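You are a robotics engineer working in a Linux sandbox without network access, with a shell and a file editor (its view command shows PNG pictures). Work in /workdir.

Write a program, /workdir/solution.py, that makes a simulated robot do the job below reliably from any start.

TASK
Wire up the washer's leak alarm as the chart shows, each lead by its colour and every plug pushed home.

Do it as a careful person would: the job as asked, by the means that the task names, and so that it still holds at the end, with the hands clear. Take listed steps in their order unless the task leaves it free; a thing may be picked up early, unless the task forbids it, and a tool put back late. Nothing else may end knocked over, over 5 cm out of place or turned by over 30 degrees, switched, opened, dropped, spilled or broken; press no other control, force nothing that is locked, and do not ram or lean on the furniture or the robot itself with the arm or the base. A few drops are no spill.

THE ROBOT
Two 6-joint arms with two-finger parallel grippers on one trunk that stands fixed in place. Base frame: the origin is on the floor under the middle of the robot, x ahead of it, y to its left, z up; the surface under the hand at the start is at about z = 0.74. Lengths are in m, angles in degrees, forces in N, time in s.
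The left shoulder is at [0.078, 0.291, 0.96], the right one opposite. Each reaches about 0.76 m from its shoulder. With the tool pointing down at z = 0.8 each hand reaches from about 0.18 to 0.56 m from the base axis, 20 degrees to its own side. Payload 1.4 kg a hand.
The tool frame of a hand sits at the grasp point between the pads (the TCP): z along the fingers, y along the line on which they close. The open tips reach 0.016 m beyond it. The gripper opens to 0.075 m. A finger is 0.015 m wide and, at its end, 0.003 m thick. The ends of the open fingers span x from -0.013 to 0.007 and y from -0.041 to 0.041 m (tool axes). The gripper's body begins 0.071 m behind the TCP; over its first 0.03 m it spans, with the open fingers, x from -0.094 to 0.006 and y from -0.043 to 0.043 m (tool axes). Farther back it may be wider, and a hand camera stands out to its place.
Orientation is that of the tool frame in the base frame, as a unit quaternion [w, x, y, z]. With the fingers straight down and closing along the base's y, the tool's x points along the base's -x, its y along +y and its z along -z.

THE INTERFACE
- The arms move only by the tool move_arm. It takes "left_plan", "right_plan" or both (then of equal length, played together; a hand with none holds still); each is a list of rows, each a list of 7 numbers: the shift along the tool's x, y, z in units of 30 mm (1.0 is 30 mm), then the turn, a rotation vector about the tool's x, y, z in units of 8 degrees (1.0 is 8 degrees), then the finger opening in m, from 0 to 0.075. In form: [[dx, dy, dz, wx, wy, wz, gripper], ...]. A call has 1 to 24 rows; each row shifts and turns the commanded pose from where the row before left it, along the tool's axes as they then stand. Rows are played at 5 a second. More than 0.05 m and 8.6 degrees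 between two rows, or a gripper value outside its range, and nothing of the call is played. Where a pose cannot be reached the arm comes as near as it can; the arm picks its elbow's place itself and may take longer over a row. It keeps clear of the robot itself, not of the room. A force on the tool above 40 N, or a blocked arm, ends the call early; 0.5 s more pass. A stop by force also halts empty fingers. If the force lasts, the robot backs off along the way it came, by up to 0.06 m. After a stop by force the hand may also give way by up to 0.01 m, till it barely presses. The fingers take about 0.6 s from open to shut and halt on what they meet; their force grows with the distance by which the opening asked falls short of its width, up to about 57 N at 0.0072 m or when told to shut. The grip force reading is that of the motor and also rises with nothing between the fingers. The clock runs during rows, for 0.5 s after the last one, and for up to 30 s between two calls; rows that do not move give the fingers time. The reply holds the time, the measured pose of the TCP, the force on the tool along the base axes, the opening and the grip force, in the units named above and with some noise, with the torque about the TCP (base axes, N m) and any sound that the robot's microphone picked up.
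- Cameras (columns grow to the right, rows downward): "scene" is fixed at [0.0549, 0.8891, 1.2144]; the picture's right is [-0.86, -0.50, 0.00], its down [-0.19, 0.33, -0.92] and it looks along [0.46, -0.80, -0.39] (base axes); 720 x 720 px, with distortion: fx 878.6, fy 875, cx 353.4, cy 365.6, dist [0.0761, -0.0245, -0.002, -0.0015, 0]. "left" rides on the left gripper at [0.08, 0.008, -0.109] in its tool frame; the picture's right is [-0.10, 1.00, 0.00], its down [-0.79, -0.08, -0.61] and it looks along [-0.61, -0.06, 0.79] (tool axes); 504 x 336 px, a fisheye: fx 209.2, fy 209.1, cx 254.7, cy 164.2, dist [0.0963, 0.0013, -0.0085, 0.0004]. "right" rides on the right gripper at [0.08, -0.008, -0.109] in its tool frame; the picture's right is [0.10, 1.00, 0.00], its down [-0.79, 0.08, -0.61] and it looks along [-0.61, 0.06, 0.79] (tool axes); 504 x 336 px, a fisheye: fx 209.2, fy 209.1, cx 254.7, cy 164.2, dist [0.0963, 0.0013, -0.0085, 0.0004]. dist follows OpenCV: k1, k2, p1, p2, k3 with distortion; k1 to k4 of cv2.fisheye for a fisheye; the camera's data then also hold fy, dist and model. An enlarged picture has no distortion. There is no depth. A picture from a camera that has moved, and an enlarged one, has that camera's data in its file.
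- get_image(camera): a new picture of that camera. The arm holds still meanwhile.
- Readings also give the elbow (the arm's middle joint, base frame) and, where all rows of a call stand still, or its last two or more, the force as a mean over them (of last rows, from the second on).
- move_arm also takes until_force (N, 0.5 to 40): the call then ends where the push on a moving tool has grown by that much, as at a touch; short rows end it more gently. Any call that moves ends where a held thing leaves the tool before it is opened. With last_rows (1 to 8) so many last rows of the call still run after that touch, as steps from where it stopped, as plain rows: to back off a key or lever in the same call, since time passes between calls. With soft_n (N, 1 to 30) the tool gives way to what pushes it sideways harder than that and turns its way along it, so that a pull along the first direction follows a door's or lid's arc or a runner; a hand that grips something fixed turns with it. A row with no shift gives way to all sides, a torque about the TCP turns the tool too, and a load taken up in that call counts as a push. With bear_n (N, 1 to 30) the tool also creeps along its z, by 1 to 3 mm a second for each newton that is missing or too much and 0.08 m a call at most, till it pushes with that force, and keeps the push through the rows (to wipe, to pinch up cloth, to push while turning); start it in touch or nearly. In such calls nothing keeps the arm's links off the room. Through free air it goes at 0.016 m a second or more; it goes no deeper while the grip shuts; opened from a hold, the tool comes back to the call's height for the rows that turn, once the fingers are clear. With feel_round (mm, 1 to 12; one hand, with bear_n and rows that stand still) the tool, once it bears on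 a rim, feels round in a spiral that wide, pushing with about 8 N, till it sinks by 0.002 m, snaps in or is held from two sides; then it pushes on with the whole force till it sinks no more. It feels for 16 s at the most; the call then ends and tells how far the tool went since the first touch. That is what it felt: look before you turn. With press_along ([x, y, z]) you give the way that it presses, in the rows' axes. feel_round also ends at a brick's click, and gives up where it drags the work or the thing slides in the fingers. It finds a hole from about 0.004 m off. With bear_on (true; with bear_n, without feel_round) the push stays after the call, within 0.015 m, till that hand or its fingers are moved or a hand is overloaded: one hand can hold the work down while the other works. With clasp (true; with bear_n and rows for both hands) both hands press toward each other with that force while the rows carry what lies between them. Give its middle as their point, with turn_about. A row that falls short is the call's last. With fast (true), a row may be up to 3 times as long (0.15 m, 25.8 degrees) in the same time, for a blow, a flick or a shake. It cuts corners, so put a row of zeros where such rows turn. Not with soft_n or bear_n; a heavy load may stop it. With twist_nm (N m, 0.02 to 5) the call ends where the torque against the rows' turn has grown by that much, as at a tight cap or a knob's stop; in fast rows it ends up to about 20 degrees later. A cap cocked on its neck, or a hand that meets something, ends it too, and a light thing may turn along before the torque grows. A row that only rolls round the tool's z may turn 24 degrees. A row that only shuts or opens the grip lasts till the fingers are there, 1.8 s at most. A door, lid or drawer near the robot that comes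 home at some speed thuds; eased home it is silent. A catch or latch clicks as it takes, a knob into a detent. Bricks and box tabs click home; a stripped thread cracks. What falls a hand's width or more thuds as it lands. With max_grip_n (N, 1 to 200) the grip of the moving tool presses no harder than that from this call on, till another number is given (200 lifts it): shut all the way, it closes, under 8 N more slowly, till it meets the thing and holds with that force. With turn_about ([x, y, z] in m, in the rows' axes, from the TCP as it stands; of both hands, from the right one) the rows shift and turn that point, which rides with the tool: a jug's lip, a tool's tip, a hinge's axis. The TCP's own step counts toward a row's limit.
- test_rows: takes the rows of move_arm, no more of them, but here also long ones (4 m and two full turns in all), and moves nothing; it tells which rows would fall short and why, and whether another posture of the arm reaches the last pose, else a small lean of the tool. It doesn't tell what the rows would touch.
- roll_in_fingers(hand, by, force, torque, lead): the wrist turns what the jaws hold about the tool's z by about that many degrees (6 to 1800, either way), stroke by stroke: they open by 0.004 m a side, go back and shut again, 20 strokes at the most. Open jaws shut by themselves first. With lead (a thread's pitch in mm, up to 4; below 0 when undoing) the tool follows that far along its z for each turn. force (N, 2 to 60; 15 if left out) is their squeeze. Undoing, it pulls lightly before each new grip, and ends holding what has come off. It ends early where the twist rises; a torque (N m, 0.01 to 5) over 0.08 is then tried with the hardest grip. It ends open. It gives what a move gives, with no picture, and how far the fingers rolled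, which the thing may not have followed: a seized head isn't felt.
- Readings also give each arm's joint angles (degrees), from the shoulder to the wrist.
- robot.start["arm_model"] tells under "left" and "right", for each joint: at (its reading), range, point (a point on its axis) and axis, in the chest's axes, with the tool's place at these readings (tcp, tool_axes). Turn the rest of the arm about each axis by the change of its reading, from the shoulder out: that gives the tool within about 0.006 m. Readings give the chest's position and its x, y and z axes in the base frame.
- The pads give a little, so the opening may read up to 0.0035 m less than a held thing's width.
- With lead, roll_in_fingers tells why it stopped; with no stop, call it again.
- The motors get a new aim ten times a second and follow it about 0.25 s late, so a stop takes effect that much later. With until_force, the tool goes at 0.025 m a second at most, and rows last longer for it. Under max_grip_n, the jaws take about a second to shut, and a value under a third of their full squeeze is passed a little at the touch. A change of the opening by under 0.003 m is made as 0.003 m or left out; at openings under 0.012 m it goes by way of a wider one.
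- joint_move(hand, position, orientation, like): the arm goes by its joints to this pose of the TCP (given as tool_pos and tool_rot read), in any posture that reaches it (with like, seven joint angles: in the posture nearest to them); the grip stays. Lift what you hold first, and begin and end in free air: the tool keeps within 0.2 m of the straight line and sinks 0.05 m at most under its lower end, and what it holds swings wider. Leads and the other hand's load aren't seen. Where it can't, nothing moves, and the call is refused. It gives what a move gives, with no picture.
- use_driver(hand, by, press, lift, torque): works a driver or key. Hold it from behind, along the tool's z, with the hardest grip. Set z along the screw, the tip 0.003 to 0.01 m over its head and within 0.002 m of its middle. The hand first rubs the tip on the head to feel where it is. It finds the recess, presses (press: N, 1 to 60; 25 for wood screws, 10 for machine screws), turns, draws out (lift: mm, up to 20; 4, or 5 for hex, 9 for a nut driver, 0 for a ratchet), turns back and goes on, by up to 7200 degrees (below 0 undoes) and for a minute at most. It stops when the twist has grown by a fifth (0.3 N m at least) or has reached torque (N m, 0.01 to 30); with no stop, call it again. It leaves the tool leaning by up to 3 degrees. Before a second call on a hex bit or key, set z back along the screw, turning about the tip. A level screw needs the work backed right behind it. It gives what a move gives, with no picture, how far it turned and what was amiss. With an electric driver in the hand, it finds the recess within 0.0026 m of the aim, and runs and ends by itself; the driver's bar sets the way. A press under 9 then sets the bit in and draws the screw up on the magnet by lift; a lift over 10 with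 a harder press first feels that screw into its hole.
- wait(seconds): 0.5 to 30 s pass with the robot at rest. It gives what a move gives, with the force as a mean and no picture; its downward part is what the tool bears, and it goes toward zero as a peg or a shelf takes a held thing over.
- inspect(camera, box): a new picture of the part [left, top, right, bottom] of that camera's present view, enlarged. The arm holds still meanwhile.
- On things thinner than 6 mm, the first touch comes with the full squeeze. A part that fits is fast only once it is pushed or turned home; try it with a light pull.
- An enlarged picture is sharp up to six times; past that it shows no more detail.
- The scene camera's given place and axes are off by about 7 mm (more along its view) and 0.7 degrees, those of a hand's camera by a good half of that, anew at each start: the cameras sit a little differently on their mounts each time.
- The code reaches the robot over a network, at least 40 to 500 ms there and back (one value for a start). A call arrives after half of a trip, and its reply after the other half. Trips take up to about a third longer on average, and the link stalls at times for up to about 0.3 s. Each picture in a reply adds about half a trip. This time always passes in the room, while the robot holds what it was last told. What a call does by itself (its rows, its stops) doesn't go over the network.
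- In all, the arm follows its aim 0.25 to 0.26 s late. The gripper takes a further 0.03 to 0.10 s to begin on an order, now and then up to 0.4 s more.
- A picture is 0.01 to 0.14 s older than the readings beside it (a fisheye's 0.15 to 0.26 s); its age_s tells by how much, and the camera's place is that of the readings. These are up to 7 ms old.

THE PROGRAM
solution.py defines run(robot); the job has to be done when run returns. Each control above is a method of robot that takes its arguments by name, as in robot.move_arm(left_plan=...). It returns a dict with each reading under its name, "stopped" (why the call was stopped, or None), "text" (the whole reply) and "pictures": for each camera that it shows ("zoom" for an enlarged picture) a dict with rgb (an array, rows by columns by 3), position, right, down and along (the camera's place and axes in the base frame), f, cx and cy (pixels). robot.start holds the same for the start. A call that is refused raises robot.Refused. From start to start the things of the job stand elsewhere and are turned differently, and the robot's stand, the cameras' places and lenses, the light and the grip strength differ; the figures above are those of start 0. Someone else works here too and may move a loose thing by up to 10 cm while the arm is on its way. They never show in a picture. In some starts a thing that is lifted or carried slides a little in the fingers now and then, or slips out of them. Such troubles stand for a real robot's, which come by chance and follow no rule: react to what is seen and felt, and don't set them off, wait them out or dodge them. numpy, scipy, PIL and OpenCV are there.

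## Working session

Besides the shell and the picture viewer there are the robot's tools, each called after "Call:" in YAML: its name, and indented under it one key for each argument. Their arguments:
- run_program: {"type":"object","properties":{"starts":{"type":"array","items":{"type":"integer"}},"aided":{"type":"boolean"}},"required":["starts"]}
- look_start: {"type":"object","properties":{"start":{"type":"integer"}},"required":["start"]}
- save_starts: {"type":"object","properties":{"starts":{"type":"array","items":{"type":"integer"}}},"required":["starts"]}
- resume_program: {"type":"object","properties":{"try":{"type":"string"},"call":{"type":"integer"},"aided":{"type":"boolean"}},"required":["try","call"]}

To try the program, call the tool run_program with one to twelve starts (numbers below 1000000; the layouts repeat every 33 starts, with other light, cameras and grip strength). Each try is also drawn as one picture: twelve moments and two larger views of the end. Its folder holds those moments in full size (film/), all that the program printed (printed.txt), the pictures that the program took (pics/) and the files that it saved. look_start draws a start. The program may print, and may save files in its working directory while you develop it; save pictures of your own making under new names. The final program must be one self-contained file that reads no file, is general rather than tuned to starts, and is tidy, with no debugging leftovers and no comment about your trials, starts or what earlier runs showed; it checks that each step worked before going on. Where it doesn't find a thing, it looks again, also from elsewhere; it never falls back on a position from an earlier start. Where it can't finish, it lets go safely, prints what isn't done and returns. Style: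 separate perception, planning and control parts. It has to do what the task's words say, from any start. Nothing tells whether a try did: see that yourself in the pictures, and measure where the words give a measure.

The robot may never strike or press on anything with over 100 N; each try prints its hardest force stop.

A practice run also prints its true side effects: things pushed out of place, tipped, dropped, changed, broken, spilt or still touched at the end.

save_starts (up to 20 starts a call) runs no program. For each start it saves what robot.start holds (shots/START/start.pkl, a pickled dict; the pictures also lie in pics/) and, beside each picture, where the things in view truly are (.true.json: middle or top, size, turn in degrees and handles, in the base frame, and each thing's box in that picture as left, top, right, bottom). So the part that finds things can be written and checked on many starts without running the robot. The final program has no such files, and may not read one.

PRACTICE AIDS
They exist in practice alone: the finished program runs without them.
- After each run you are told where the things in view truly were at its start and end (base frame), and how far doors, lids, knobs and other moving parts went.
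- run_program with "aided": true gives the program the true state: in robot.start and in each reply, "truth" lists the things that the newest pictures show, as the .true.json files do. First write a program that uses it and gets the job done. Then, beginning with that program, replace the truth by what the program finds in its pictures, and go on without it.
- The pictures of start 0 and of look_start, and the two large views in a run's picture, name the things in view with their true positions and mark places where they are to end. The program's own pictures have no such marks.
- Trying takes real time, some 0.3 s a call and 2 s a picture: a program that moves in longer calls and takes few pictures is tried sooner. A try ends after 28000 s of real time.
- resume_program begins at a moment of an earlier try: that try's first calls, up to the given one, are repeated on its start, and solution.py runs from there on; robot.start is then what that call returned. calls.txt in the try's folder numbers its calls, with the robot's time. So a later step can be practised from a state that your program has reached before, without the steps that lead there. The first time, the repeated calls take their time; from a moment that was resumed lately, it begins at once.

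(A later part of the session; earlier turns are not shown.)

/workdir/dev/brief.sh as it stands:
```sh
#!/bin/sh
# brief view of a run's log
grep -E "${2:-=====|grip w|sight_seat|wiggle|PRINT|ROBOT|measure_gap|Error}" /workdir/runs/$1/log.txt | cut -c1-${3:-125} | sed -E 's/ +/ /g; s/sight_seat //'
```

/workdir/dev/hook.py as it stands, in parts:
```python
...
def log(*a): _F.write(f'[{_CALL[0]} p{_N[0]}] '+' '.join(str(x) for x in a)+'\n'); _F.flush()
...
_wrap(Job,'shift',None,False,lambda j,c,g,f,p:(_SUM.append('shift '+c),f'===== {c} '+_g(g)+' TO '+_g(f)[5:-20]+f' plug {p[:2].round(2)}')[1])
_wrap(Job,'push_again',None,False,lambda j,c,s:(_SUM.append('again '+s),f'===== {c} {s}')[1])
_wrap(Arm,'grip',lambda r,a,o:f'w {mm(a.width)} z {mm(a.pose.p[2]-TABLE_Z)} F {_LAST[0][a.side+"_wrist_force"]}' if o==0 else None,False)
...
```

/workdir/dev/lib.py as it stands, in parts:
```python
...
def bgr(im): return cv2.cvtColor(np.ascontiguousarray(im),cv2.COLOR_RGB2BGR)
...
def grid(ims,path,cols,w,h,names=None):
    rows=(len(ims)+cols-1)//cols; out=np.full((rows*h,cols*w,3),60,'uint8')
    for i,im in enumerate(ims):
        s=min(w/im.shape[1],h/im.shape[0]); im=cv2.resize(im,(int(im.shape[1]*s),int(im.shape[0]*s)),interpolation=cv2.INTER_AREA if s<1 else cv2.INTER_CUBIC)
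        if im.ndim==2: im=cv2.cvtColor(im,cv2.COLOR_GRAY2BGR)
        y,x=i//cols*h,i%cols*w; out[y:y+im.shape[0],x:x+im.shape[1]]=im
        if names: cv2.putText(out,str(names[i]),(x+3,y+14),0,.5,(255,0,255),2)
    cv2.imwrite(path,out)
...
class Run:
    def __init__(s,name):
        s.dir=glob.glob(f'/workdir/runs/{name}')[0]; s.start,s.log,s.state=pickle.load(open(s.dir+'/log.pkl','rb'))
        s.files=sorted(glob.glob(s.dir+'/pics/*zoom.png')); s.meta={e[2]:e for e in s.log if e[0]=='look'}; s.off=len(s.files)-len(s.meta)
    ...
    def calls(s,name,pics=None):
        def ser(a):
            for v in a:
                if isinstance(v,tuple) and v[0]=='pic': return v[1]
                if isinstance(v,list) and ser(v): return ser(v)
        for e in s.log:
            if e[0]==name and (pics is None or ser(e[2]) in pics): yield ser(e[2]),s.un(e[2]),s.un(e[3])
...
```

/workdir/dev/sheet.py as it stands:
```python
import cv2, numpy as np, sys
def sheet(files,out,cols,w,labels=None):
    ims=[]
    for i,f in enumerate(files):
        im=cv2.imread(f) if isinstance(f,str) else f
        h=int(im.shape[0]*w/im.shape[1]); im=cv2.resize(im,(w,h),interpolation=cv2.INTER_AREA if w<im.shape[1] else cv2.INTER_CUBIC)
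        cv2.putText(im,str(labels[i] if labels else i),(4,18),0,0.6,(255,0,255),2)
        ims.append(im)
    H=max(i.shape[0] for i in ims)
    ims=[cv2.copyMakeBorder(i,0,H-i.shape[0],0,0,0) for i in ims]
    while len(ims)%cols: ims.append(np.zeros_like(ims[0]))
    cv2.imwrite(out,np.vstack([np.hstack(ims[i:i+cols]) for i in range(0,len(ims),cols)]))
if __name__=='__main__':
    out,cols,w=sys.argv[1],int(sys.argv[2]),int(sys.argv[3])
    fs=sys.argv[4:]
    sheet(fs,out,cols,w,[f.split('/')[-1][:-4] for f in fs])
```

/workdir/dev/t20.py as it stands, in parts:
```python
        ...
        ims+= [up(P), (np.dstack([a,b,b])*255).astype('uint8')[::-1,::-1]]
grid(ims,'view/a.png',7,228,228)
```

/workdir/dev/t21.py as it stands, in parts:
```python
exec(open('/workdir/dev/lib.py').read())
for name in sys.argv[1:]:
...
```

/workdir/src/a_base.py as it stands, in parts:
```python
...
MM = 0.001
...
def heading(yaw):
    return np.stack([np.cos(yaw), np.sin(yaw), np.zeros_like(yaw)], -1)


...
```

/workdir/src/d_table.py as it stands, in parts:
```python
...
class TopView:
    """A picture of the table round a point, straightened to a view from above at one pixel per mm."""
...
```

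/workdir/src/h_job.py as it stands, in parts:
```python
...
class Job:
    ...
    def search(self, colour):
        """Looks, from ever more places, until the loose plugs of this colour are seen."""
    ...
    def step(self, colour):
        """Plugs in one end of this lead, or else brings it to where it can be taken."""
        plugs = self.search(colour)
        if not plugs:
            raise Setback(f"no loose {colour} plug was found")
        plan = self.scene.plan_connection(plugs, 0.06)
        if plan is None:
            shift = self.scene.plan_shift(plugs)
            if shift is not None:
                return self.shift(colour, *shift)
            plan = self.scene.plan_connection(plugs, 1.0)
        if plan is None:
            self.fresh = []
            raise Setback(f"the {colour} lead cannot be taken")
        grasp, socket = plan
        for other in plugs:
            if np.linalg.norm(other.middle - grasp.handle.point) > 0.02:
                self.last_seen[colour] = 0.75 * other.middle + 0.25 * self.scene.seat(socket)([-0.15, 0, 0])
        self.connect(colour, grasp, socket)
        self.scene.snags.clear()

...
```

Call:
run_program:
  starts: [0,3,4,5,6,7,8,9]
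  aided: true

```text
start 0: the program ran to its end; ended at 924 s after 566 calls; force stops 0; side effects: none; picture: runs/037_start0/film.png
truly, at the start (base frame, m): blue lead middle [0.24, 0.174, 0.743]; blue plug middle [0.358, 0.201, 0.747], turned -99.0 degrees; blue plug middle [0.343, 0.111, 0.747], turned -99.0 degrees; red lead middle [0.402, 0.45, 0.743]; red plug middle [0.523, 0.459, 0.747], turned -108.0 degrees; red plug middle [0.494, 0.372, 0.747], turned -108.0 degrees; yellow lead middle [0.26, -0.032, 0.744]; yellow plug middle [0.369, 0.02, 0.747], turned -83.0 degrees; yellow plug middle [0.374, -0.065, 0.747], turned -85.0 degrees; green lead middle [0.307, 0.041, 0.743]; green plug middle [0.433, 0.065, 0.747], turned -103.0 degrees; green plug middle [0.398, -0.027, 0.747], turned -96.0 degrees; black lead middle [0.562, -0.363, 0.743]; black plug middle [0.661, -0.297, 0.747], turned -79.0 degrees; black plug middle [0.678, -0.388, 0.747], turned -79.0 degrees
truly, at the end (base frame, m): blue lead middle [0.35, 0.234, 0.766]; blue plug middle [0.41, 0.14, 0.75], turned -80.0 degrees; blue plug middle [0.473, 0.282, 0.778], turned -90.0 degrees; red lead middle [0.402, 0.45, 0.743]; red plug middle [0.523, 0.459, 0.747], turned -108.0 degrees; red plug middle [0.494, 0.372, 0.747], turned -108.0 degrees; yellow lead middle [0.366, -0.016, 0.76]; yellow plug middle [0.474, 0.056, 0.778], turned -90.0 degrees; yellow plug middle [0.474, -0.087, 0.778], turned -90.0 degrees; green lead middle [0.306, 0.038, 0.743]; green plug middle [0.433, 0.064, 0.747], turned -98.0 degrees; green plug middle [0.398, -0.027, 0.747], turned -96.0 degrees; black lead middle [0.382, -0.095, 0.761]; black plug middle [0.471, -0.165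, 0.778], turned -90.0 degrees; black plug middle [0.472, -0.024, 0.778], turned -90.0 degrees
pushes 13!, 13!, 13!, 16!, 13!, home 5 | shift blue | again cold valve | shift blue | shift blue | left arm did not get where it was sent | shift blue | shift blue | shift blue | shift blue | shift blue | shift blue | shift blue | shift blue | shift blue | shift blue | shift blue | shift blue | shift blue | shift blue | shift blue | shift blue | blue lead is not where it was seen | shift blue | blue lead is not where it was seen | Not do

start 3: the program ran to its end; ended at 936 s after 658 calls; force stops 0; side effects: none; picture: runs/037_start3/film.png
truly, at the start (base frame, m): blue lead middle [0.285, 0.028, 0.743]; blue plug middle [0.378, 0.106, 0.747], turned -72.0 degrees; blue plug middle [0.406, 0.019, 0.747], turned -72.0 degrees; red lead middle [0.371, 0.402, 0.743]; red plug middle [0.491, 0.422, 0.747], turned -103.0 degrees; red plug middle [0.47, 0.333, 0.747], turned -103.0 degrees; yellow lead middle [0.352, -0.142, 0.743]; yellow plug middle [0.459, -0.086, 0.747], turned -85.0 degrees; yellow plug middle [0.468, -0.177, 0.747], turned -85.0 degrees; green lead middle [0.356, 0.09, 0.744]; green plug middle [0.443, 0.174, 0.747], turned -69.0 degrees; green plug middle [0.477, 0.088, 0.747], turned -69.0 degrees; black lead middle [0.637, -0.434, 0.743]; black plug middle [0.703, -0.334, 0.747], turned -56.0 degrees; black plug middle [0.754, -0.411, 0.747], turned -56.0 degrees
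truly, at the end (base frame, m): blue lead middle [0.417, 0.205, 0.76]; blue plug middle [0.524, 0.282, 0.778], turned -90.0 degrees; blue plug middle [0.524, 0.136, 0.778], turned -90.0 degrees; red lead middle [0.429, 0.158, 0.76]; red plug middle [0.524, 0.096, 0.778], turned -91.0 degrees; red plug middle [0.524, 0.2, 0.778], turned -90.0 degrees; yellow lead middle [0.435, -0.012, 0.76]; yellow plug middle [0.524, -0.087, 0.778], turned -91.0 degrees; yellow plug middle [0.524, 0.056, 0.778], turned -89.0 degrees; green lead middle [0.435, -0.114, 0.759]; green plug middle [0.524, 0.016, 0.778], turned -90.0 degrees; green plug middle [0.524, -0.243, 0.778], turned -91.0 degrees; black lead middle [0.433, -0.096, 0.761]; black plug middle [0.522, -0.165, 0.778], turned -90.0 degrees; black plug middle [0.522, -0.024, 0.778], turned -89.0 degrees
pushes 13!, 13!, 13!, 13!, 13!, 16!, 16!, 13!, 13!, 16!, home 10 | shift red | shift red | shift blue | shift blue | shift blue | shift green | shift green | shift green | shift green | shift green | shift green | shift green | shift black | black lead is not where it was seen | black lead is not where it was seen | shift black | All leads are plugged in as the chart shows.

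start 4: the program ran to its end; ended at 1061 s after 723 calls; force stops 1, the hardest at 40 N; side effects: none; picture: runs/037_start4/film.png
truly, at the start (base frame, m): blue lead middle [0.361, 0.125, 0.743]; blue plug middle [0.477, 0.162, 0.747], turned -94.0 degrees; blue plug middle [0.468, 0.07, 0.747], turned -96.0 degrees; red lead middle [0.646, 0.507, 0.743]; red plug middle [0.763, 0.477, 0.747], turned -126.0 degrees; red plug middle [0.709, 0.403, 0.747], turned -126.0 degrees; yellow lead middle [0.276, 0.071, 0.743]; yellow plug middle [0.398, 0.059, 0.747], turned -114.0 degrees; yellow plug middle [0.354, -0.018, 0.747], turned -118.0 degrees; green lead middle [0.366, 0.17, 0.744]; green plug middle [0.483, 0.196, 0.747], turned -97.0 degrees; green plug middle [0.472, 0.114, 0.747], turned -100.0 degrees; black lead middle [0.394, -0.332, 0.743]; black plug middle [0.498, -0.274, 0.747], turned -83.0 degrees; black plug middle [0.508, -0.365, 0.747], turned -83.0 degrees
truly, at the end (base frame, m): blue lead middle [0.429, 0.226, 0.759]; blue plug middle [0.523, 0.332, 0.778], turned -89.0 degrees; blue plug middle [0.524, 0.186, 0.778], turned -90.0 degrees; red lead middle [0.646, 0.508, 0.743]; red plug middle [0.764, 0.477, 0.747], turned -126.0 degrees; red plug middle [0.707, 0.404, 0.747], turned -128.0 degrees; yellow lead middle [0.42, 0.05, 0.762]; yellow plug middle [0.524, 0.106, 0.778], turned -90.0 degrees; yellow plug middle [0.524, -0.037, 0.778], turned -90.0 degrees; green lead middle [0.434, 0.17, 0.753]; green plug middle [0.516, 0.165, 0.747], turned -146.0 degrees; green plug middle [0.524, 0.066, 0.778], turned -90.0 degrees; black lead middle [0.43, -0.042, 0.768]; black plug middle [0.521, -0.115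, 0.778], turned -90.0 degrees; black plug middle [0.522, 0.026, 0.778], turned -89.0 degrees
pushes 13!, 16!, 16!, 16!, 13!, 16!, 16!, home 7 | shift blue | fingers did not get a clean hold | shift blue | shift yellow | shift yellow | shift yellow | shift yellow | again siren | green lead cannot be taken | green lead cannot be taken | green lead cannot be taken | green lead cannot be taken | green lead cannot be taken | green lead cannot be taken | green lead cannot be taken | green lead cannot be taken | green lead cannot be taken | gree

start 5: the program ran to its end; ended at 1036 s after 732 calls; force stops 0; side effects: none; picture: runs/037_start5/film.png
truly, at the start (base frame, m): blue lead middle [0.278, 0.084, 0.746]; blue plug middle [0.377, 0.149, 0.747], turned 133.0 degrees; blue plug middle [0.363, 0.055, 0.747], turned 58.0 degrees; red lead middle [0.559, 0.409, 0.743]; red plug middle [0.658, 0.448, 0.747], turned -77.0 degrees; red plug middle [0.678, 0.358, 0.747], turned -77.0 degrees; yellow lead middle [0.278, -0.131, 0.743]; yellow plug middle [0.35, -0.034, 0.747], turned -59.0 degrees; yellow plug middle [0.398, -0.113, 0.747], turned -59.0 degrees; green lead middle [0.296, 0.155, 0.743]; green plug middle [0.413, 0.199, 0.747], turned -86.0 degrees; green plug middle [0.4, 0.13, 0.747], turned -78.0 degrees; black lead middle [0.424, -0.303, 0.743]; black plug middle [0.543, -0.308, 0.747], turned -115.0 degrees; black plug middle [0.504, -0.391, 0.747], turned -115.0 degrees
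truly, at the end (base frame, m): blue lead middle [0.382, 0.271, 0.769]; blue plug middle [0.473, 0.332, 0.778], turned 90.0 degrees; blue plug middle [0.474, 0.186, 0.778], turned -90.0 degrees; red lead middle [0.372, 0.218, 0.771]; red plug middle [0.474, 0.25, 0.778], turned -90.0 degrees; red plug middle [0.474, 0.146, 0.778], turned -90.0 degrees; yellow lead middle [0.384, 0.037, 0.759]; yellow plug middle [0.473, -0.037, 0.778], turned -91.0 degrees; yellow plug middle [0.474, 0.106, 0.778], turned -89.0 degrees; green lead middle [0.386, -0.068, 0.771]; green plug middle [0.474, -0.193, 0.778], turned -91.0 degrees; green plug middle [0.473, 0.066, 0.778], turned -90.0 degrees; black lead middle [0.37, -0.062, 0.767]; black plug middle [0.472, 0.026, 0.778], turned -89.0 degrees; black plug middle [0.471, -0.115, 0.778], turned -89.0 degrees
pushes 16!, 13!, 16!, 16!, 16!, 16!, 20!, 13!, 16!, 20!, home 10 | shift blue | shift blue | shift blue | shift green | shift red | shift red | left arm did not get where it was sent | shift red | red plug does not sit well in the fingers | shift red | again battery | shift black | left arm did not get where it was sent | black lead cannot be taken | shift black | left arm did not get where it was sent | shift black | right arm did not get where it was sent | All

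start 6: the program ran to its end; ended at 718 s after 526 calls; force stops 0; side effects: none; picture: runs/037_start6/film.png
truly, at the start (base frame, m): blue lead middle [0.309, 0.155, 0.743]; blue plug middle [0.416, 0.212, 0.747], turned -84.0 degrees; blue plug middle [0.425, 0.121, 0.747], turned -84.0 degrees; red lead middle [0.506, 0.478, 0.743]; red plug middle [0.626, 0.483, 0.747], turned -110.0 degrees; red plug middle [0.595, 0.396, 0.747], turned -110.0 degrees; yellow lead middle [0.242, -0.04, 0.744]; yellow plug middle [0.347, 0.018, 0.747], turned -84.0 degrees; yellow plug middle [0.359, -0.074, 0.747], turned -84.0 degrees; green lead middle [0.312, 0.018, 0.743]; green plug middle [0.419, 0.075, 0.747], turned -85.0 degrees; green plug middle [0.428, -0.017, 0.747], turned -85.0 degrees; black lead middle [0.539, -0.333, 0.743]; black plug middle [0.659, -0.316, 0.747], turned -108.0 degrees; black plug middle [0.631, -0.403, 0.747], turned -108.0 degrees
truly, at the end (base frame, m): blue lead middle [0.367, 0.21, 0.758]; blue plug middle [0.474, 0.282, 0.778], turned -90.0 degrees; blue plug middle [0.474, 0.136, 0.778], turned -90.0 degrees; red lead middle [0.377, 0.152, 0.763]; red plug middle [0.474, 0.096, 0.778], turned -90.0 degrees; red plug middle [0.473, 0.2, 0.778], turned -90.0 degrees; yellow lead middle [0.366, -0.016, 0.758]; yellow plug middle [0.473, 0.056, 0.778], turned -90.0 degrees; yellow plug middle [0.474, -0.087, 0.778], turned -90.0 degrees; green lead middle [0.386, -0.108, 0.758]; green plug middle [0.474, 0.016, 0.778], turned -90.0 degrees; green plug middle [0.474, -0.243, 0.778], turned -90.0 degrees; black lead middle [0.386, -0.088, 0.77]; black plug middle [0.472, -0.024, 0.778], turned -90.0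 degrees; black plug middle [0.472, -0.165, 0.778], turned -91.0 degrees
pushes 13!, 16!, 16!, 13!, 13!, 16!, 16!, 13!, 13!, 13!, home 10 | shift green | shift green | shift green | shift green | All leads are plugged in as the chart shows.

start 7: the program ran to its end; ended at 1314 s after 896 calls; force stops 0; side effects: none; picture: runs/037_start7/film.png
truly, at the start (base frame, m): blue lead middle [0.324, 0.25, 0.743]; blue plug middle [0.437, 0.292, 0.747], turned -92.0 degrees; blue plug middle [0.434, 0.2, 0.747], turned -92.0 degrees; red lead middle [0.607, 0.447, 0.747]; red plug middle [0.708, 0.466, 0.747], turned -86.0 degrees; red plug middle [0.714, 0.375, 0.747], turned -86.0 degrees; yellow lead middle [0.29, -0.064, 0.743]; yellow plug middle [0.385, 0.01, 0.747], turned -74.0 degrees; yellow plug middle [0.41, -0.078, 0.747], turned -74.0 degrees; green lead middle [0.356, 0.074, 0.743]; green plug middle [0.461, 0.135, 0.747], turned -82.0 degrees; green plug middle [0.473, 0.044, 0.747], turned -82.0 degrees; black lead middle [0.586, -0.295, 0.743]; black plug middle [0.682, -0.224, 0.747], turned -76.0 degrees; black plug middle [0.703, -0.314, 0.747], turned -76.0 degrees
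truly, at the end (base frame, m): blue lead middle [0.419, 0.299, 0.762]; blue plug middle [0.524, 0.382, 0.778], turned -90.0 degrees; blue plug middle [0.524, 0.236, 0.778], turned -89.0 degrees; red lead middle [0.424, 0.238, 0.768]; red plug middle [0.523, 0.3, 0.778], turned -90.0 degrees; red plug middle [0.453, 0.23, 0.753], turned -45.0 degrees; yellow lead middle [0.439, 0.069, 0.762]; yellow plug middle [0.524, 0.013, 0.778], turned -90.0 degrees; yellow plug middle [0.524, 0.156, 0.778], turned -89.0 degrees; green lead middle [0.435, -0.011, 0.758]; green plug middle [0.524, 0.116, 0.778], turned -90.0 degrees; green plug middle [0.524, -0.143, 0.778], turned -89.0 degrees; black lead middle [0.586, -0.295, 0.743]; black plug middle [0.682, -0.224, 0.747], turned -76.0 degrees; black plug middle [0.703, -0.314, 0.747], turned -76.0 degrees
pushes 16!, 24!, 16!, 24!, 16!, 13!, 16!, home 7 | shift yellow | shift green | shift green | shift red | shift red | shift red | shift red | shift red | shift red | shift red | shift red | shift red | shift red | shift red | Not done: the black plug at controller power,

start 8: the program ran to its end; ended at 836 s after 586 calls; force stops 1, the hardest at 40 N; side effects: none; picture: runs/037_start8/film.png
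truly, at the start (base frame, m): blue lead middle [0.277, 0.155, 0.743]; blue plug middle [0.369, 0.233, 0.747], turned -72.0 degrees; blue plug middle [0.398, 0.147, 0.747], turned -72.0 degrees; red lead middle [0.587, 0.464, 0.743]; red plug middle [0.676, 0.521, 0.747], turned -66.0 degrees; red plug middle [0.714, 0.437, 0.747], turned -66.0 degrees; yellow lead middle [0.342, 0.097, 0.747]; yellow plug middle [0.467, 0.115, 0.747], turned -110.0 degrees; yellow plug middle [0.434, 0.028, 0.747], turned -110.0 degrees; green lead middle [0.373, 0.12, 0.743]; green plug middle [0.485, 0.164, 0.747], turned -91.0 degrees; green plug middle [0.484, 0.072, 0.747], turned -91.0 degrees; black lead middle [0.385, -0.254, 0.743]; black plug middle [0.481, -0.185, 0.747], turned -77.0 degrees; black plug middle [0.502, -0.274, 0.747], turned -77.0 degrees
truly, at the end (base frame, m): blue lead middle [0.418, 0.35, 0.756]; blue plug middle [0.524, 0.236, 0.778], turned -90.0 degrees; blue plug middle [0.454, 0.451, 0.747], turned -57.0 degrees; red lead middle [0.587, 0.464, 0.743]; red plug middle [0.676, 0.521, 0.747], turned -66.0 degrees; red plug middle [0.714, 0.437, 0.747], turned -66.0 degrees; yellow lead middle [0.417, 0.073, 0.76]; yellow plug middle [0.523, 0.156, 0.778], turned -90.0 degrees; yellow plug middle [0.524, 0.013, 0.778], turned -90.0 degrees; green lead middle [0.373, 0.12, 0.743]; green plug middle [0.485, 0.164, 0.747], turned -91.0 degrees; green plug middle [0.484, 0.072, 0.747], turned -91.0 degrees; black lead middle [0.443, 0.03, 0.764]; black plug middle [0.522, -0.065, 0.778], turned -91.0 degrees; black plug middle [0.522, 0.076, 0.778], turned -90.0 degrees
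pushes 16!, 16!, 13!, 13!, 16!, home 5 | shift black | shift black | shift black | shift black | shift black | shift black | shift black | shift blue | shift blue | shift blue | shift blue | shift blue | shift blue | shift blue | shift blue | left arm did not get where it was sent | shift blue | shift blue | shift blue | shift blue | shift blue | shift blue | Not done: the green plug at controller sensor

start 9: the program ran to its end; ended at 938 s after 582 calls; force stops 1, the hardest at 48 N; side effects: none; picture: runs/037_start9/film.png
truly, at the start (base frame, m): blue lead middle [0.315, 0.247, 0.743]; blue plug middle [0.415, 0.317, 0.747], turned -77.0 degrees; blue plug middle [0.435, 0.227, 0.747], turned -77.0 degrees; red lead middle [0.394, 0.48, 0.743]; red plug middle [0.515, 0.485, 0.747], turned -110.0 degrees; red plug middle [0.483, 0.398, 0.747], turned -110.0 degrees; yellow lead middle [0.358, 0.076, 0.743]; yellow plug middle [0.469, 0.132, 0.747], turned -82.0 degrees; yellow plug middle [0.47, 0.04, 0.747], turned -86.0 degrees; green lead middle [0.364, 0.117, 0.744]; green plug middle [0.474, 0.167, 0.747], turned -87.0 degrees; green plug middle [0.478, 0.075, 0.747], turned -88.0 degrees; black lead middle [0.378, -0.314, 0.743]; black plug middle [0.472, -0.242, 0.747], turned -75.0 degrees; black plug middle [0.495, -0.331, 0.747], turned -75.0 degrees
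truly, at the end (base frame, m): blue lead middle [0.416, 0.31, 0.759]; blue plug middle [0.524, 0.382, 0.778], turned -90.0 degrees; blue plug middle [0.524, 0.236, 0.778], turned -90.0 degrees; red lead middle [0.429, 0.25, 0.759]; red plug middle [0.524, 0.196, 0.778], turned -90.0 degrees; red plug middle [0.524, 0.3, 0.778], turned -89.0 degrees; yellow lead middle [0.417, 0.086, 0.757]; yellow plug middle [0.524, 0.156, 0.778], turned -90.0 degrees; yellow plug middle [0.524, 0.013, 0.778], turned -90.0 degrees; green lead middle [0.411, -0.014, 0.756]; green plug middle [0.456, -0.088, 0.747], turned 113.0 degrees; green plug middle [0.524, 0.116, 0.778], turned -89.0 degrees; black lead middle [0.378, -0.314, 0.743]; black plug middle [0.472, -0.242, 0.747], turned -75.0 degrees; black plug middle [0.495, -0.331, 0.747], turned -75.0 degrees
pushes 20!, 13!, 13!, 16!, 16!, 13!, 16!, home 7 | shift red | shift red | shift red | shift blue | shift green | shift green | shift green | shift green | shift green | shift green | shift green | shift green | Trying again: stopped in row 9 (right hand):  | right arm did not get where it was sent | shift green | shift green | shift green | shift green | shift green | shift green | Not done: the black plug at controller power,
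```

```bash
cd /workdir; cat > dev/steps.py <<'E'
# usage: steps.py RUN first_call last_call : top views with planned actions
exec(open('/workdir/dev/lib.py').read())
R=Run(sys.argv[1]); c0,c1=int(sys.argv[2]),int(sys.argv[3])
views={n:a for n,a,_ in R.calls('__init__') if a[3]>.1}
ims=[];names=[];last=None
for l in open(R.dir+'/log.txt'):
    m=re.match(r'\[(\d+) p(\d+)\]\s+(.*)',l)
    if not m: continue
    c,n,t=int(m[1]),int(m[2]),m[3]
    if t.startswith('survey'):
        last=[n,t] if last is None or re.search(r' s\d',t) else last
    if ('=====' in t and 'push_again' not in t or 'cannot be taken' in t or 'no loose' in t) and c0<=c<=c1 and last:
        a=views[last[0]]; V=TopView(*a[1:]); k=2
        im=bgr((V.rgb*(.45+.55*V.shown[...,None])).astype('uint8')); im=cv2.resize(im,None,fx=k,fy=k)
        px=lambda p:tuple(((np.array(p[:2])-V.origin)/MM*k).round().astype(int))
        for x,y,yaw in re.findall(r'(-?[\d.]+),(-?[\d.]+) (-?\d+) s',last[1]):
            p=np.array([float(x),float(y),0]); cv2.arrowedLine(im,px(p),px(p+.03*heading(np.radians(float(yaw)))),(255,255,255),1,cv2.LINE_AA)
        G=re.findall(r'\[\s*(-?[\d.]+)\s+(-?[\d.]+)\s*\] yaw (-?\d+)',t)
        for (x,y,yaw),col in zip(G,((255,0,255),(255,255,0))):
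            p=np.array([float(x),float(y),0]); h=heading(np.radians(float(yaw))); s=heading(np.radians(float(yaw)+90))
            for q in (1,-1): cv2.arrowedLine(im,px(p+q*.013*s-.012*h),px(p+q*.013*s+.006*h),col,2,cv2.LINE_AA)
        m=re.search(r'plug \[\s*(-?[\d.]+)\s+(-?[\d.]+)',t)
        if m: cv2.circle(im,px([float(m[1]),float(m[2])]),10,(255,255,0),2)
        im=np.ascontiguousarray(im.transpose(1,0,2)[::-1,::-1])[100:-160,80:-80]
        ims.append(im); names.append(f'{c} p{last[0]} '+' '.join(t.replace('=====','').split()[:3]))
    if '=====' in t: last=None
grid(ims[:12],'view/a.png',4,400,348,names)
E
python dev/steps.py 037_start0 250 600; dev/brief.sh 037_start0 '=====|PRINT|survey' 160 | sed 's/; \(gre\|yel\|red\|bla\)[^;]*//g' | awk '/connect ===== blue/{f=1} f' | head -30
```

```text
[201 p68] connect ===== blue -> cold valve left [0.417 0.12 ] yaw 4 tilt 30 behind 0.000
[258 p98] push_again ===== blue cold valve
[283 p105] survey [0.33 0.22] gre 0.445,0.059 -16 s1.40 c0.19; blu 0.401,0.214 -84 s1.33 c0.35
[283 p105] shift ===== blue left [0.401 0.214] yaw -84 tilt 15 behind 0.000 TO [0.417 0.169] yaw 6 plug [0.42 0.17]
[299 p108] survey [0.38 0.19] gre 0.409,-0.031 -8 s1.43 c0.09; blu 0.428,0.165 -52 s1.33 c0.
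[299 p108] shift ===== blue left [0.332 0.304] yaw 14 tilt 15 behind 0.180 TO [0.205 0.094] yaw 18 plug [0.38 0.15]
[309 p110] PRINT Trying again: the left arm did not get where it was sent
[314 p111] survey [0.4 0.17] gre 0.409,-0.032 -8 s1.41 c0.05; blu 0.425,0.167 -44 s1.35 c0.
[314 p111] shift ===== blue left [0.425 0.167] yaw -44 tilt 30 behind 0.000 TO [0.417 0.109] yaw -14 plug [0.42 0.11]
[330 p114] survey [0.39 0.14] gre 0.411,-0.032 -8 s1.42 c0.03; blu 0.415,0.113 -52 s1.36 c0.21
[330 p114] shift ===== blue left [0.415 0.113] yaw -52 tilt 15 behind 0.000 TO [0.417 0.189] yaw 8 plug [0.42 0.19]
[346 p117] survey [0.39 0.15] gre 0.403,-0.032 -8 s1.42 c0.04; blu 0.422,0.182 -40 s1.33 c0.
[346 p117] shift ===== blue left [0.388 0.218] yaw -64 tilt 15 behind 0.050 TO [0.369 0.143] yaw -34 plug [0.42 0.13]
[362 p120] survey [0.38 0.15] gre 0.403,-0.029 -8 s1.40 c0.04; blu 0.395,0.111 -60 s1.35 c0.21
[362 p120] shift ===== blue left [0.373 0.156] yaw -78 tilt 15 behind 0.050 TO [0.367 0.172] yaw -18 plug [0.42 0.17]
[378 p123] survey [0.37 0.14] gre 0.402,-0.031 -8 s1.42 c0.04; blu 0.387,0.131 -60 s1.36 c0.26
[378 p123] shift ===== blue left [0.364 0.176] yaw -79 tilt 15 behind 0.050 TO [0.367 0.192] yaw -19 plug [0.42 0.19]
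[398 p127] survey [0.37 0.16] gre 0.402,-0.030 -8 s1.41 c0.04; blu 0.395,0.155 -52 s1.35 c0.34
[398 p127] shift ===== blue left [0.372 0.187] yaw -63 tilt 15 behind 0.040 TO [0.377 0.205] yaw -3 plug [0.42 0.21]
[414 p130] survey [0.37 0.18] gre 0.402,-0.031 -8 s1.41 c0.05; blu 0.402,0.166 -48 s1.36 c0.
[414 p130] shift ===== blue left [0.402 0.166] yaw -48 tilt 15 behind 0.000 TO [0.417 0.109] yaw -18 plug [0.42 0.11]
[431 p133] survey [0.38 0.14] gre 0.410,-0.031 -8 s1.42 c0.03; blu 0.413,0.115 -44 s1.37 c0.23
[431 p133] shift ===== blue left [0.413 0.115] yaw -44 tilt 15 behind 0.000 TO [0.417 0.169] yaw -14 plug [0.42 0.17]
[447 p136] survey [0.38 0.14] gre 0.402,-0.032 -8 s1.41 c0.04; blu 0.419,0.167 -36 s1.36 c0.40
[447 p136] shift ===== blue left [0.386 0.191] yaw -42 tilt 15 behind 0.040 TO [0.377 0.233] yaw -12 plug [0.42 0.23]
[463 p139] survey [0.39 0.2 ] gre 0.444,0.059 -12 s1.40 c0.17; blu 0.435,0.198 -36 s1.35 c0.27
[463 p139] shift ===== blue left [0.435 0.198] yaw -36 tilt 30 behind 0.000 TO [0.417 0.149] yaw -6 plug [0.42 0.15]
[480 p142] survey [0.4 0.17] gre 0.404,-0.031 -8 s1.40 c0.07; blu 0.414,0.151 -36 s1.34 c0.
[480 p142] shift ===== blue left [0.414 0.151] yaw -36 tilt 30 behind 0.000 TO [0.417 0.109] yaw -6 plug [0.42 0.11]
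[495 p145] survey [0.39 0.13] gre 0.405,-0.031 -8 s1.41 c0.02; blu 0.416,0.112 -44 s1.35 c0.27
```

View /workdir/view/a.png

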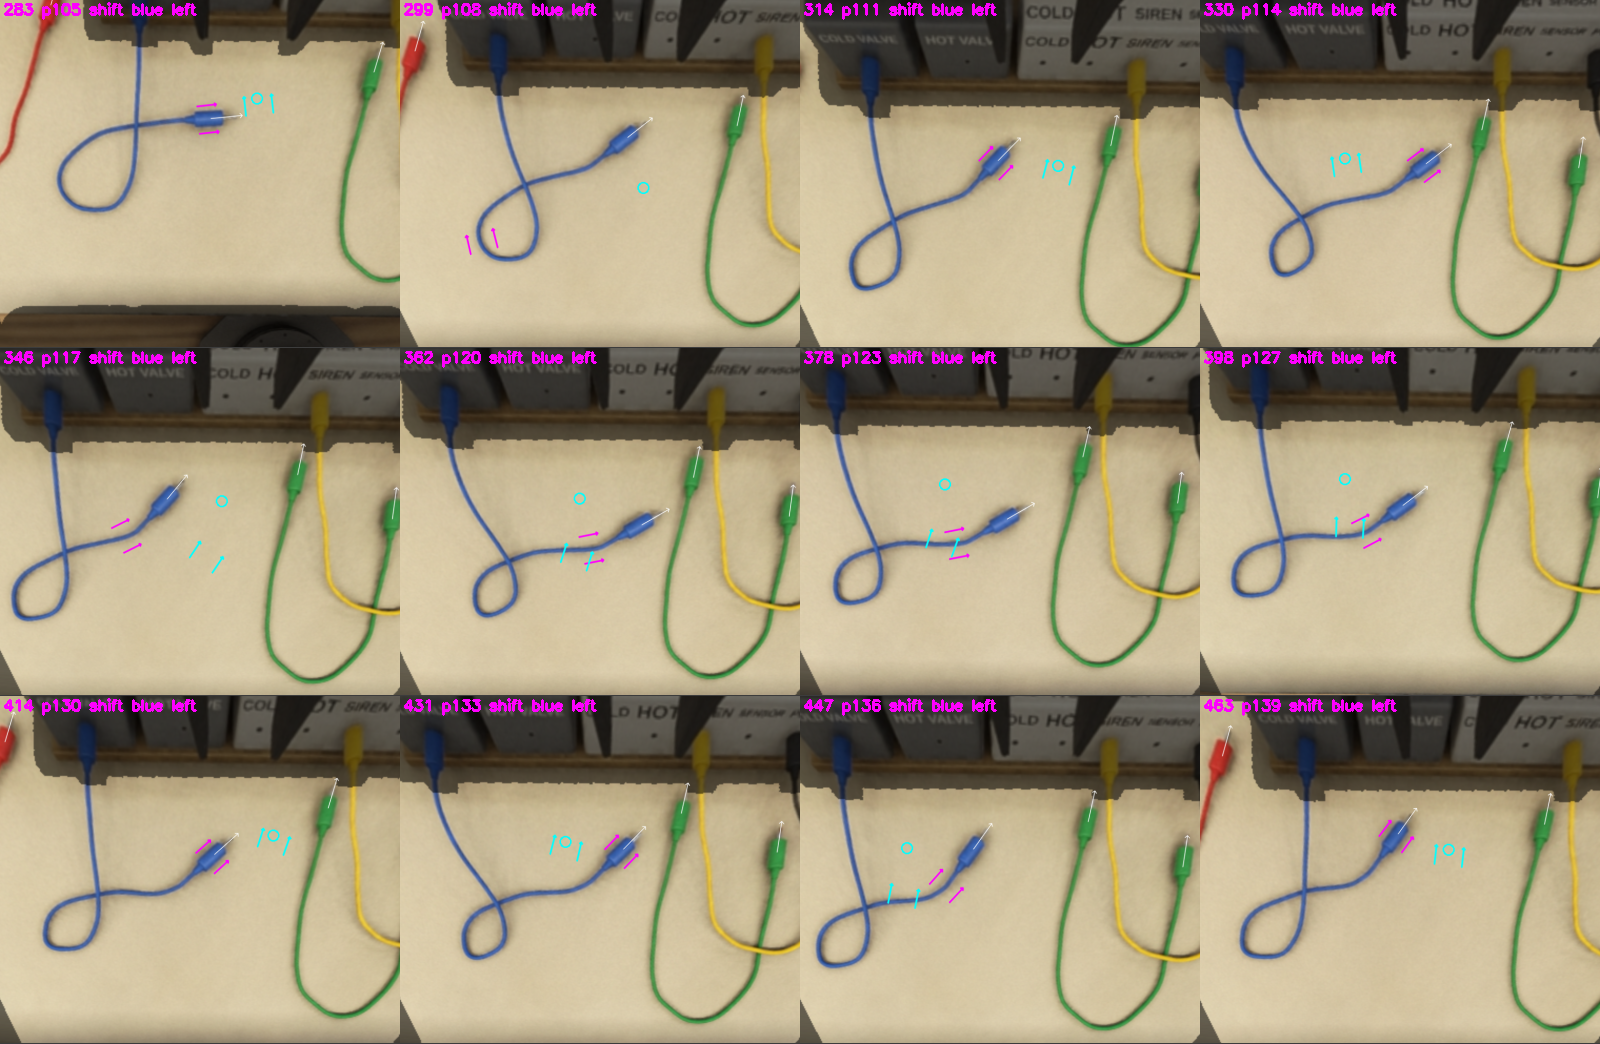

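```bash
cd /workdir; ls; wc -l src/*.py dev/*.py | tail -50; cat src/a_base.py src/b_model.py
```

```text
__pycache__
dev
log.txt
pics
runs
shots
solution.py
src
start0
view
   154 src/d_table.py
    74 src/d_wiring.py
   148 src/e_kin.py
   238 src/f_plan.py
   172 src/g_arm.py
   530 src/h_job.py
    78 dev/ba.py
     4 dev/ed.py
   107 dev/hook.py
    21 dev/letters.py
    68 dev/lib.py
     4 dev/pics.py
    11 dev/plot.py
    16 dev/sheet.py
    10 dev/show.py
    27 dev/steps.py
    28 dev/t1.py
    20 dev/t10.py
     8 dev/t11.py
    34 dev/t12.py
    17 dev/t13.py
    25 dev/t14.py
    16 dev/t15.py
    24 dev/t16.py
     7 dev/t17.py
     8 dev/t18.py
    12 dev/t19.py
    34 dev/t2.py
    14 dev/t20.py
     7 dev/t21.py
    11 dev/t3.py
    18 dev/t4.py
    14 dev/t5.py
    27 dev/t6.py
     9 dev/t7.py
    14 dev/t8.py
     4 dev/t9.py
    11 dev/vfit.py
    69 dev/x_base.py
    35 dev/x_calib.py
    80 dev/x_exp.py
    53 dev/x_latch.py
    37 dev/x_load.py
    43 dev/x_look.py
    12 dev/x_push.py
    15 dev/x_shape.py
     6 dev/x_side.py
    43 dev/x_survey.py
    19 dev/x_touch.py
  3089 total
"""Wires up the washer's leak alarm: every lead goes into its two sockets and is pushed home."""
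import re
from collections import Counter, namedtuple
from contextlib import suppress
from itertools import product

import cv2
import numpy as np
from scipy.optimize import least_squares, linear_sum_assignment
from scipy.spatial.transform import Rotation

MM = 0.001
UP = np.array([0.0, 0.0, 1.0])

# ======================================================================================
# Geometry
# ======================================================================================


def unit(v):
    return v / np.linalg.norm(v, axis=-1, keepdims=True)


def rot(vector):
    return cv2.Rodrigues(np.asarray(vector, float))[0]


def rotvec(matrix):
    return Rotation.from_matrix(matrix).as_rotvec()


def heading(yaw):
    return np.stack([np.cos(yaw), np.sin(yaw), np.zeros_like(yaw)], -1)


def yaw_of(vector):
    return np.arctan2(vector[..., 1], vector[..., 0])


def wrap(angle):
    return (angle + np.pi) % (2 * np.pi) - np.pi


def patch(xs, ys, mirrored=True):
    """Points (m) on a small grid given in mm, on both sides of the x axis if mirrored."""
    return np.array([(x, s * y, 0) for x in xs for y in ys for s in ((1, -1) if mirrored else (1,))]) * MM


class Pose:
    """A rigid frame: axes R (as columns) and origin p."""

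    def __init__(self, R=None, p=None):
        self.R = np.eye(3) if R is None else np.array(R, float)
        self.p = np.zeros(3) if p is None else np.array(p, float)

    def __matmul__(self, other):
        return Pose(self.R @ other.R, self.R @ other.p + self.p)

    def __call__(self, points):
        return np.asarray(points) @ self.R.T + self.p

    @property
    def inv(self):
        return Pose(self.R.T, -self.R.T @ self.p)

    def shifted(self, by):
        return Pose(self.R, self.p + by)

    def nudged(self, step):
        """Turned about its own origin by step[:3] and shifted by step[3:], in the outer axes."""
        return Pose(rot(step[:3]) @ self.R, self.p + step[3:])

    def minus(self, other):
        return np.r_[rotvec(self.R @ other.R.T), self.p - other.p]


class Solid:
    """A box, given by its lower and upper corner (mm) in a frame."""

    def __init__(self, pose, corners):
        self.pose, (self.low, self.high) = pose, np.asarray(corners) * MM

    def lattice(self, spacing):
        """Points that fill the box, its corners among them."""
        axes = [np.linspace(a, b, int((b - a) / spacing) + 2) for a, b in zip(self.low, self.high)]
        return self.pose(np.stack(np.meshgrid(*axes), -1).reshape(-1, 3))

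    def distance(self, points):
        local = self.pose.inv(points)
        beyond = np.maximum(self.low - local, local - self.high)
        return np.linalg.norm(np.maximum(beyond, 0), axis=-1) + np.minimum(beyond.max(-1), 0)


def tool_axes(yaw, tilt):
    """Jaws level and across the heading yaw, fingers tilted forward from straight down."""
    z = np.sin(tilt) * heading(yaw) - np.cos(tilt) * UP
    y = heading(yaw + np.pi / 2)
    return np.column_stack([np.cross(y, z), y, z])


class Picture:
    """A camera picture; points are given in the camera's frame (right, down, along)."""

    def __init__(self, data):
        self.rgb = np.asarray(data["rgb"], np.uint8)
        axes = np.column_stack([data["right"], data["down"], data["along"]])
        self.read = Pose(Rotation.from_matrix(axes).as_matrix(), data["position"])
        self.focal = np.array([data["f"], data.get("fy", data["f"])], float)
        self.centre = np.array([data["cx"], data["cy"]], float)
        self.dist = data.get("dist")
        self.fisheye = data.get("model") == "fisheye"
        self.pose = self.read

    def pixels(self, points):
        x, y, z = np.moveaxis(np.asarray(points, float), -1, 0)
        if self.fisheye:
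            r = np.maximum(np.hypot(x, y), 1e-9)
            t = np.arctan2(r, z)
            k = self.dist
            s = t * (1 + t**2 * (k[0] + t**2 * (k[1] + t**2 * (k[2] + t**2 * k[3])))) / r
            s = np.where(t < 1.15, s, 1e3 / r)
            a, b = x * s, y * s
        else:
            z = np.maximum(z, 1e-4)
            a, b = x / z, y / z
            if self.dist is not None:
                k1, k2, p1, p2, k3 = self.dist
                r2 = np.minimum(a * a + b * b, 1.0)
                s = 1 + r2 * (k1 + r2 * (k2 + r2 * k3))
                a, b = (a * s + 2 * p1 * a * b + p2 * (r2 + 2 * a * a),
                        b * s + p1 * (r2 + 2 * b * b) + 2 * p2 * a * b)
        return np.stack([a, b], -1) * self.focal + self.centre

    def inside(self, uv, margin=0):
        h, w = self.rgb.shape[:2]
        return ((uv >= margin) & (uv <= np.array([w, h]) - 1 - margin)).all(-1)


def sample(image, uv):
    uv = np.clip(uv, -1e4, 1e4).astype(np.float32)
    return cv2.remap(image, uv[..., 0], uv[..., 1], cv2.INTER_LINEAR, borderMode=cv2.BORDER_REPLICATE)


# ======================================================================================
# What the things look like (sizes in mm)
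# ======================================================================================
# Board frame: x into the front faces, y to the left along the row, z up; the origin is
# the controller's middle socket.

Socket = namedtuple("Socket", "y bore label text_z text_height face ink letters")
SOCKETS = {
    "cold valve": Socket(223.7, 2.23, "COLDVALVE", 22.9, 6.6, 110, 200, [
        (-26.3, 6.1), (-19.3, 6.6), (-12.6, 5.0), (-6.6, 5.9), (2.3, 5.9), (8.2, 6.1), (14.6, 5.0), (19.7, 6.0),
        (26.1, 5.4)]),
    "hot valve": Socket(143.1, 2.23, "HOTVALVE", 22.9, 7.6, 110, 200, [
        (-26.2, 6.5), (-18.2, 7.5), (-10.7, 6.4), (-1.0, 6.9), (5.8, 7.1), (13.1, 5.6), (19.0, 7.0), (26.3, 6.1)]),
    "controller cold": Socket(80.0, 2.23, "COLD", 22.9, 8.6, 205, 60, [
        (-13.2, 7.9), (-4.2, 8.5), (4.7, 6.3), (12.7, 7.6)]),
    "controller hot": Socket(40.0, 2.23, "HOT", 22.9, 11.2, 205, 60, [
        (-11.6, 9.4), (0.5, 11.2), (11.8, 9.5)]),
    "controller siren": Socket(0.0, 2.23, "SIREN", 22.9, 7.9, 205, 60, [
        (-14.2, 6.8), (-8.7, 1.6), (-2.8, 7.2), (5.2, 6.5), (13.0, 6.8)]),
    "controller sensor": Socket(-40.0, 2.23, "SENSOR", 22.9, 5.9, 205, 60, [
        (-15.2, 5.0), (-9.5, 4.7), (-3.7, 5.0), (2.1, 5.0), (8.1, 5.8), (14.5, 5.2)]),
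    "controller power": Socket(-80.0, 3.20, "POWER", 22.9, 6.4, 205, 60, [
        (-14.4, 5.2), (-7.8, 6.3), (-0.1, 8.6), (7.6, 5.2), (13.9, 5.5)]),
    "siren": Socket(-143.5, 2.23, "SIREN", 22.9, 11.2, 135, 60, [
        (-19.6, 9.6), (-11.8, 2.3), (-3.5, 10.1), (7.7, 9.1), (18.7, 9.5)]),
    "battery": Socket(-221.9, 3.20, "BATTERY", 22.9, 9.2, 62, 200, [
        (-25.5, 8.1), (-16.2, 8.7), (-8.4, 7.9), (-0.3, 7.9), (8.1, 7.6), (17.2, 8.3), (25.8, 8.1)]),
    "sensor": Socket(-300.5, 2.23, "SENSOR", 22.9, 9.9, 215, 60, [
        (-25.9, 8.4), (-16.1, 8.0), (-6.1, 8.4), (3.8, 8.4), (14.3, 9.9), (25.3, 8.8)]),
}

# Plug frame: x along the pin, the origin in the middle of the body's front.
BODY_RADIUS, BODY_LENGTH = 6.9, 27.0
PLUG_PROFILE = [(0.0, 6.1), (-0.7, 6.9), (-25.6, 6.9), (-26.6, 6.5), (-27.0, 5.6)]
RELIEF_PROFILE = [(-27.0, 4.1), (-36.0, 2.7)]
PIN_LENGTH = {"blue": 14.0, "red": 14.0, "yellow": 14.0, "green": 14.0, "black": 10.0}
COLOURS = list(PIN_LENGTH)

# Finger frame (the tool's axes): the outer edge of a finger's back as (thickness, z), the corners of a
# finger as (x, distance from its pad, z), and the other parts of the hand as boxes.
FINGER_BACK = 6.0
FINGER_TIP = np.array([4.0, 0.0, 20.7]) * MM  # in m: the point that meets the table
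FINGER_EDGE = [(2.75, 14.0), (7.5, -10.5), (12.5, -21.0)]
FINGER_CORNERS = np.array([(x, y, z) for front, thickness, z in [(-8, 2.8, 20.7), (-33, 8, -12), (-48, 16, -29),
                                                                 (-94, 30, -50), (-94, 30, -71)]
                           for x in (FINGER_BACK, front) for y in (0, thickness)])
HAND_PARTS = np.array([
    [(-94, -72, -105), (8, 72, -58)],  # slides
    [(-78, -34, -230), (-8, 34, -105)],  # wrist
    [(58, -28, -135), (104, 28, -95)],  # camera
], float)
FINGER_SHIFT = np.array([1.0, -0.6, -10.0])  # of this frame from the one that the arm reports

TABLE_Z = 0.74
SOCKET_HEIGHT = 38.0
BOARD_PARTS = np.array([
    [(-11, -354, -38), (72, 279, -25)],  # base plate
    [(0, -334, -26), (62, 257, 36)],  # housings
    [(10, 105, 35), (52, 270, 70)],  # valve bodies
    [(6, -170, 35), (56, -117, 50)],  # horn
    [(6, -327, 35), (56, -274, 46)],  # probe
], float)

# Chart frame: x into the sheet, y to its left, z up along it; the origin is in the middle of its lower edge.
CHART_LEAN = np.radians(26.8)
CHART_SOLID = [(-25, -225, 0), (100, 225, 310)]
CHART_ROWS = 55.5 + 39.7 * np.arange(5)
LINK_ENDS = (83.0, -64.0)
CHART_COLUMNS = [(143.7, 86.0), (-133.7, 103.0)]  # the controller's and the devices': middle, widest word
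WORD_HEIGHT = 18.0
```

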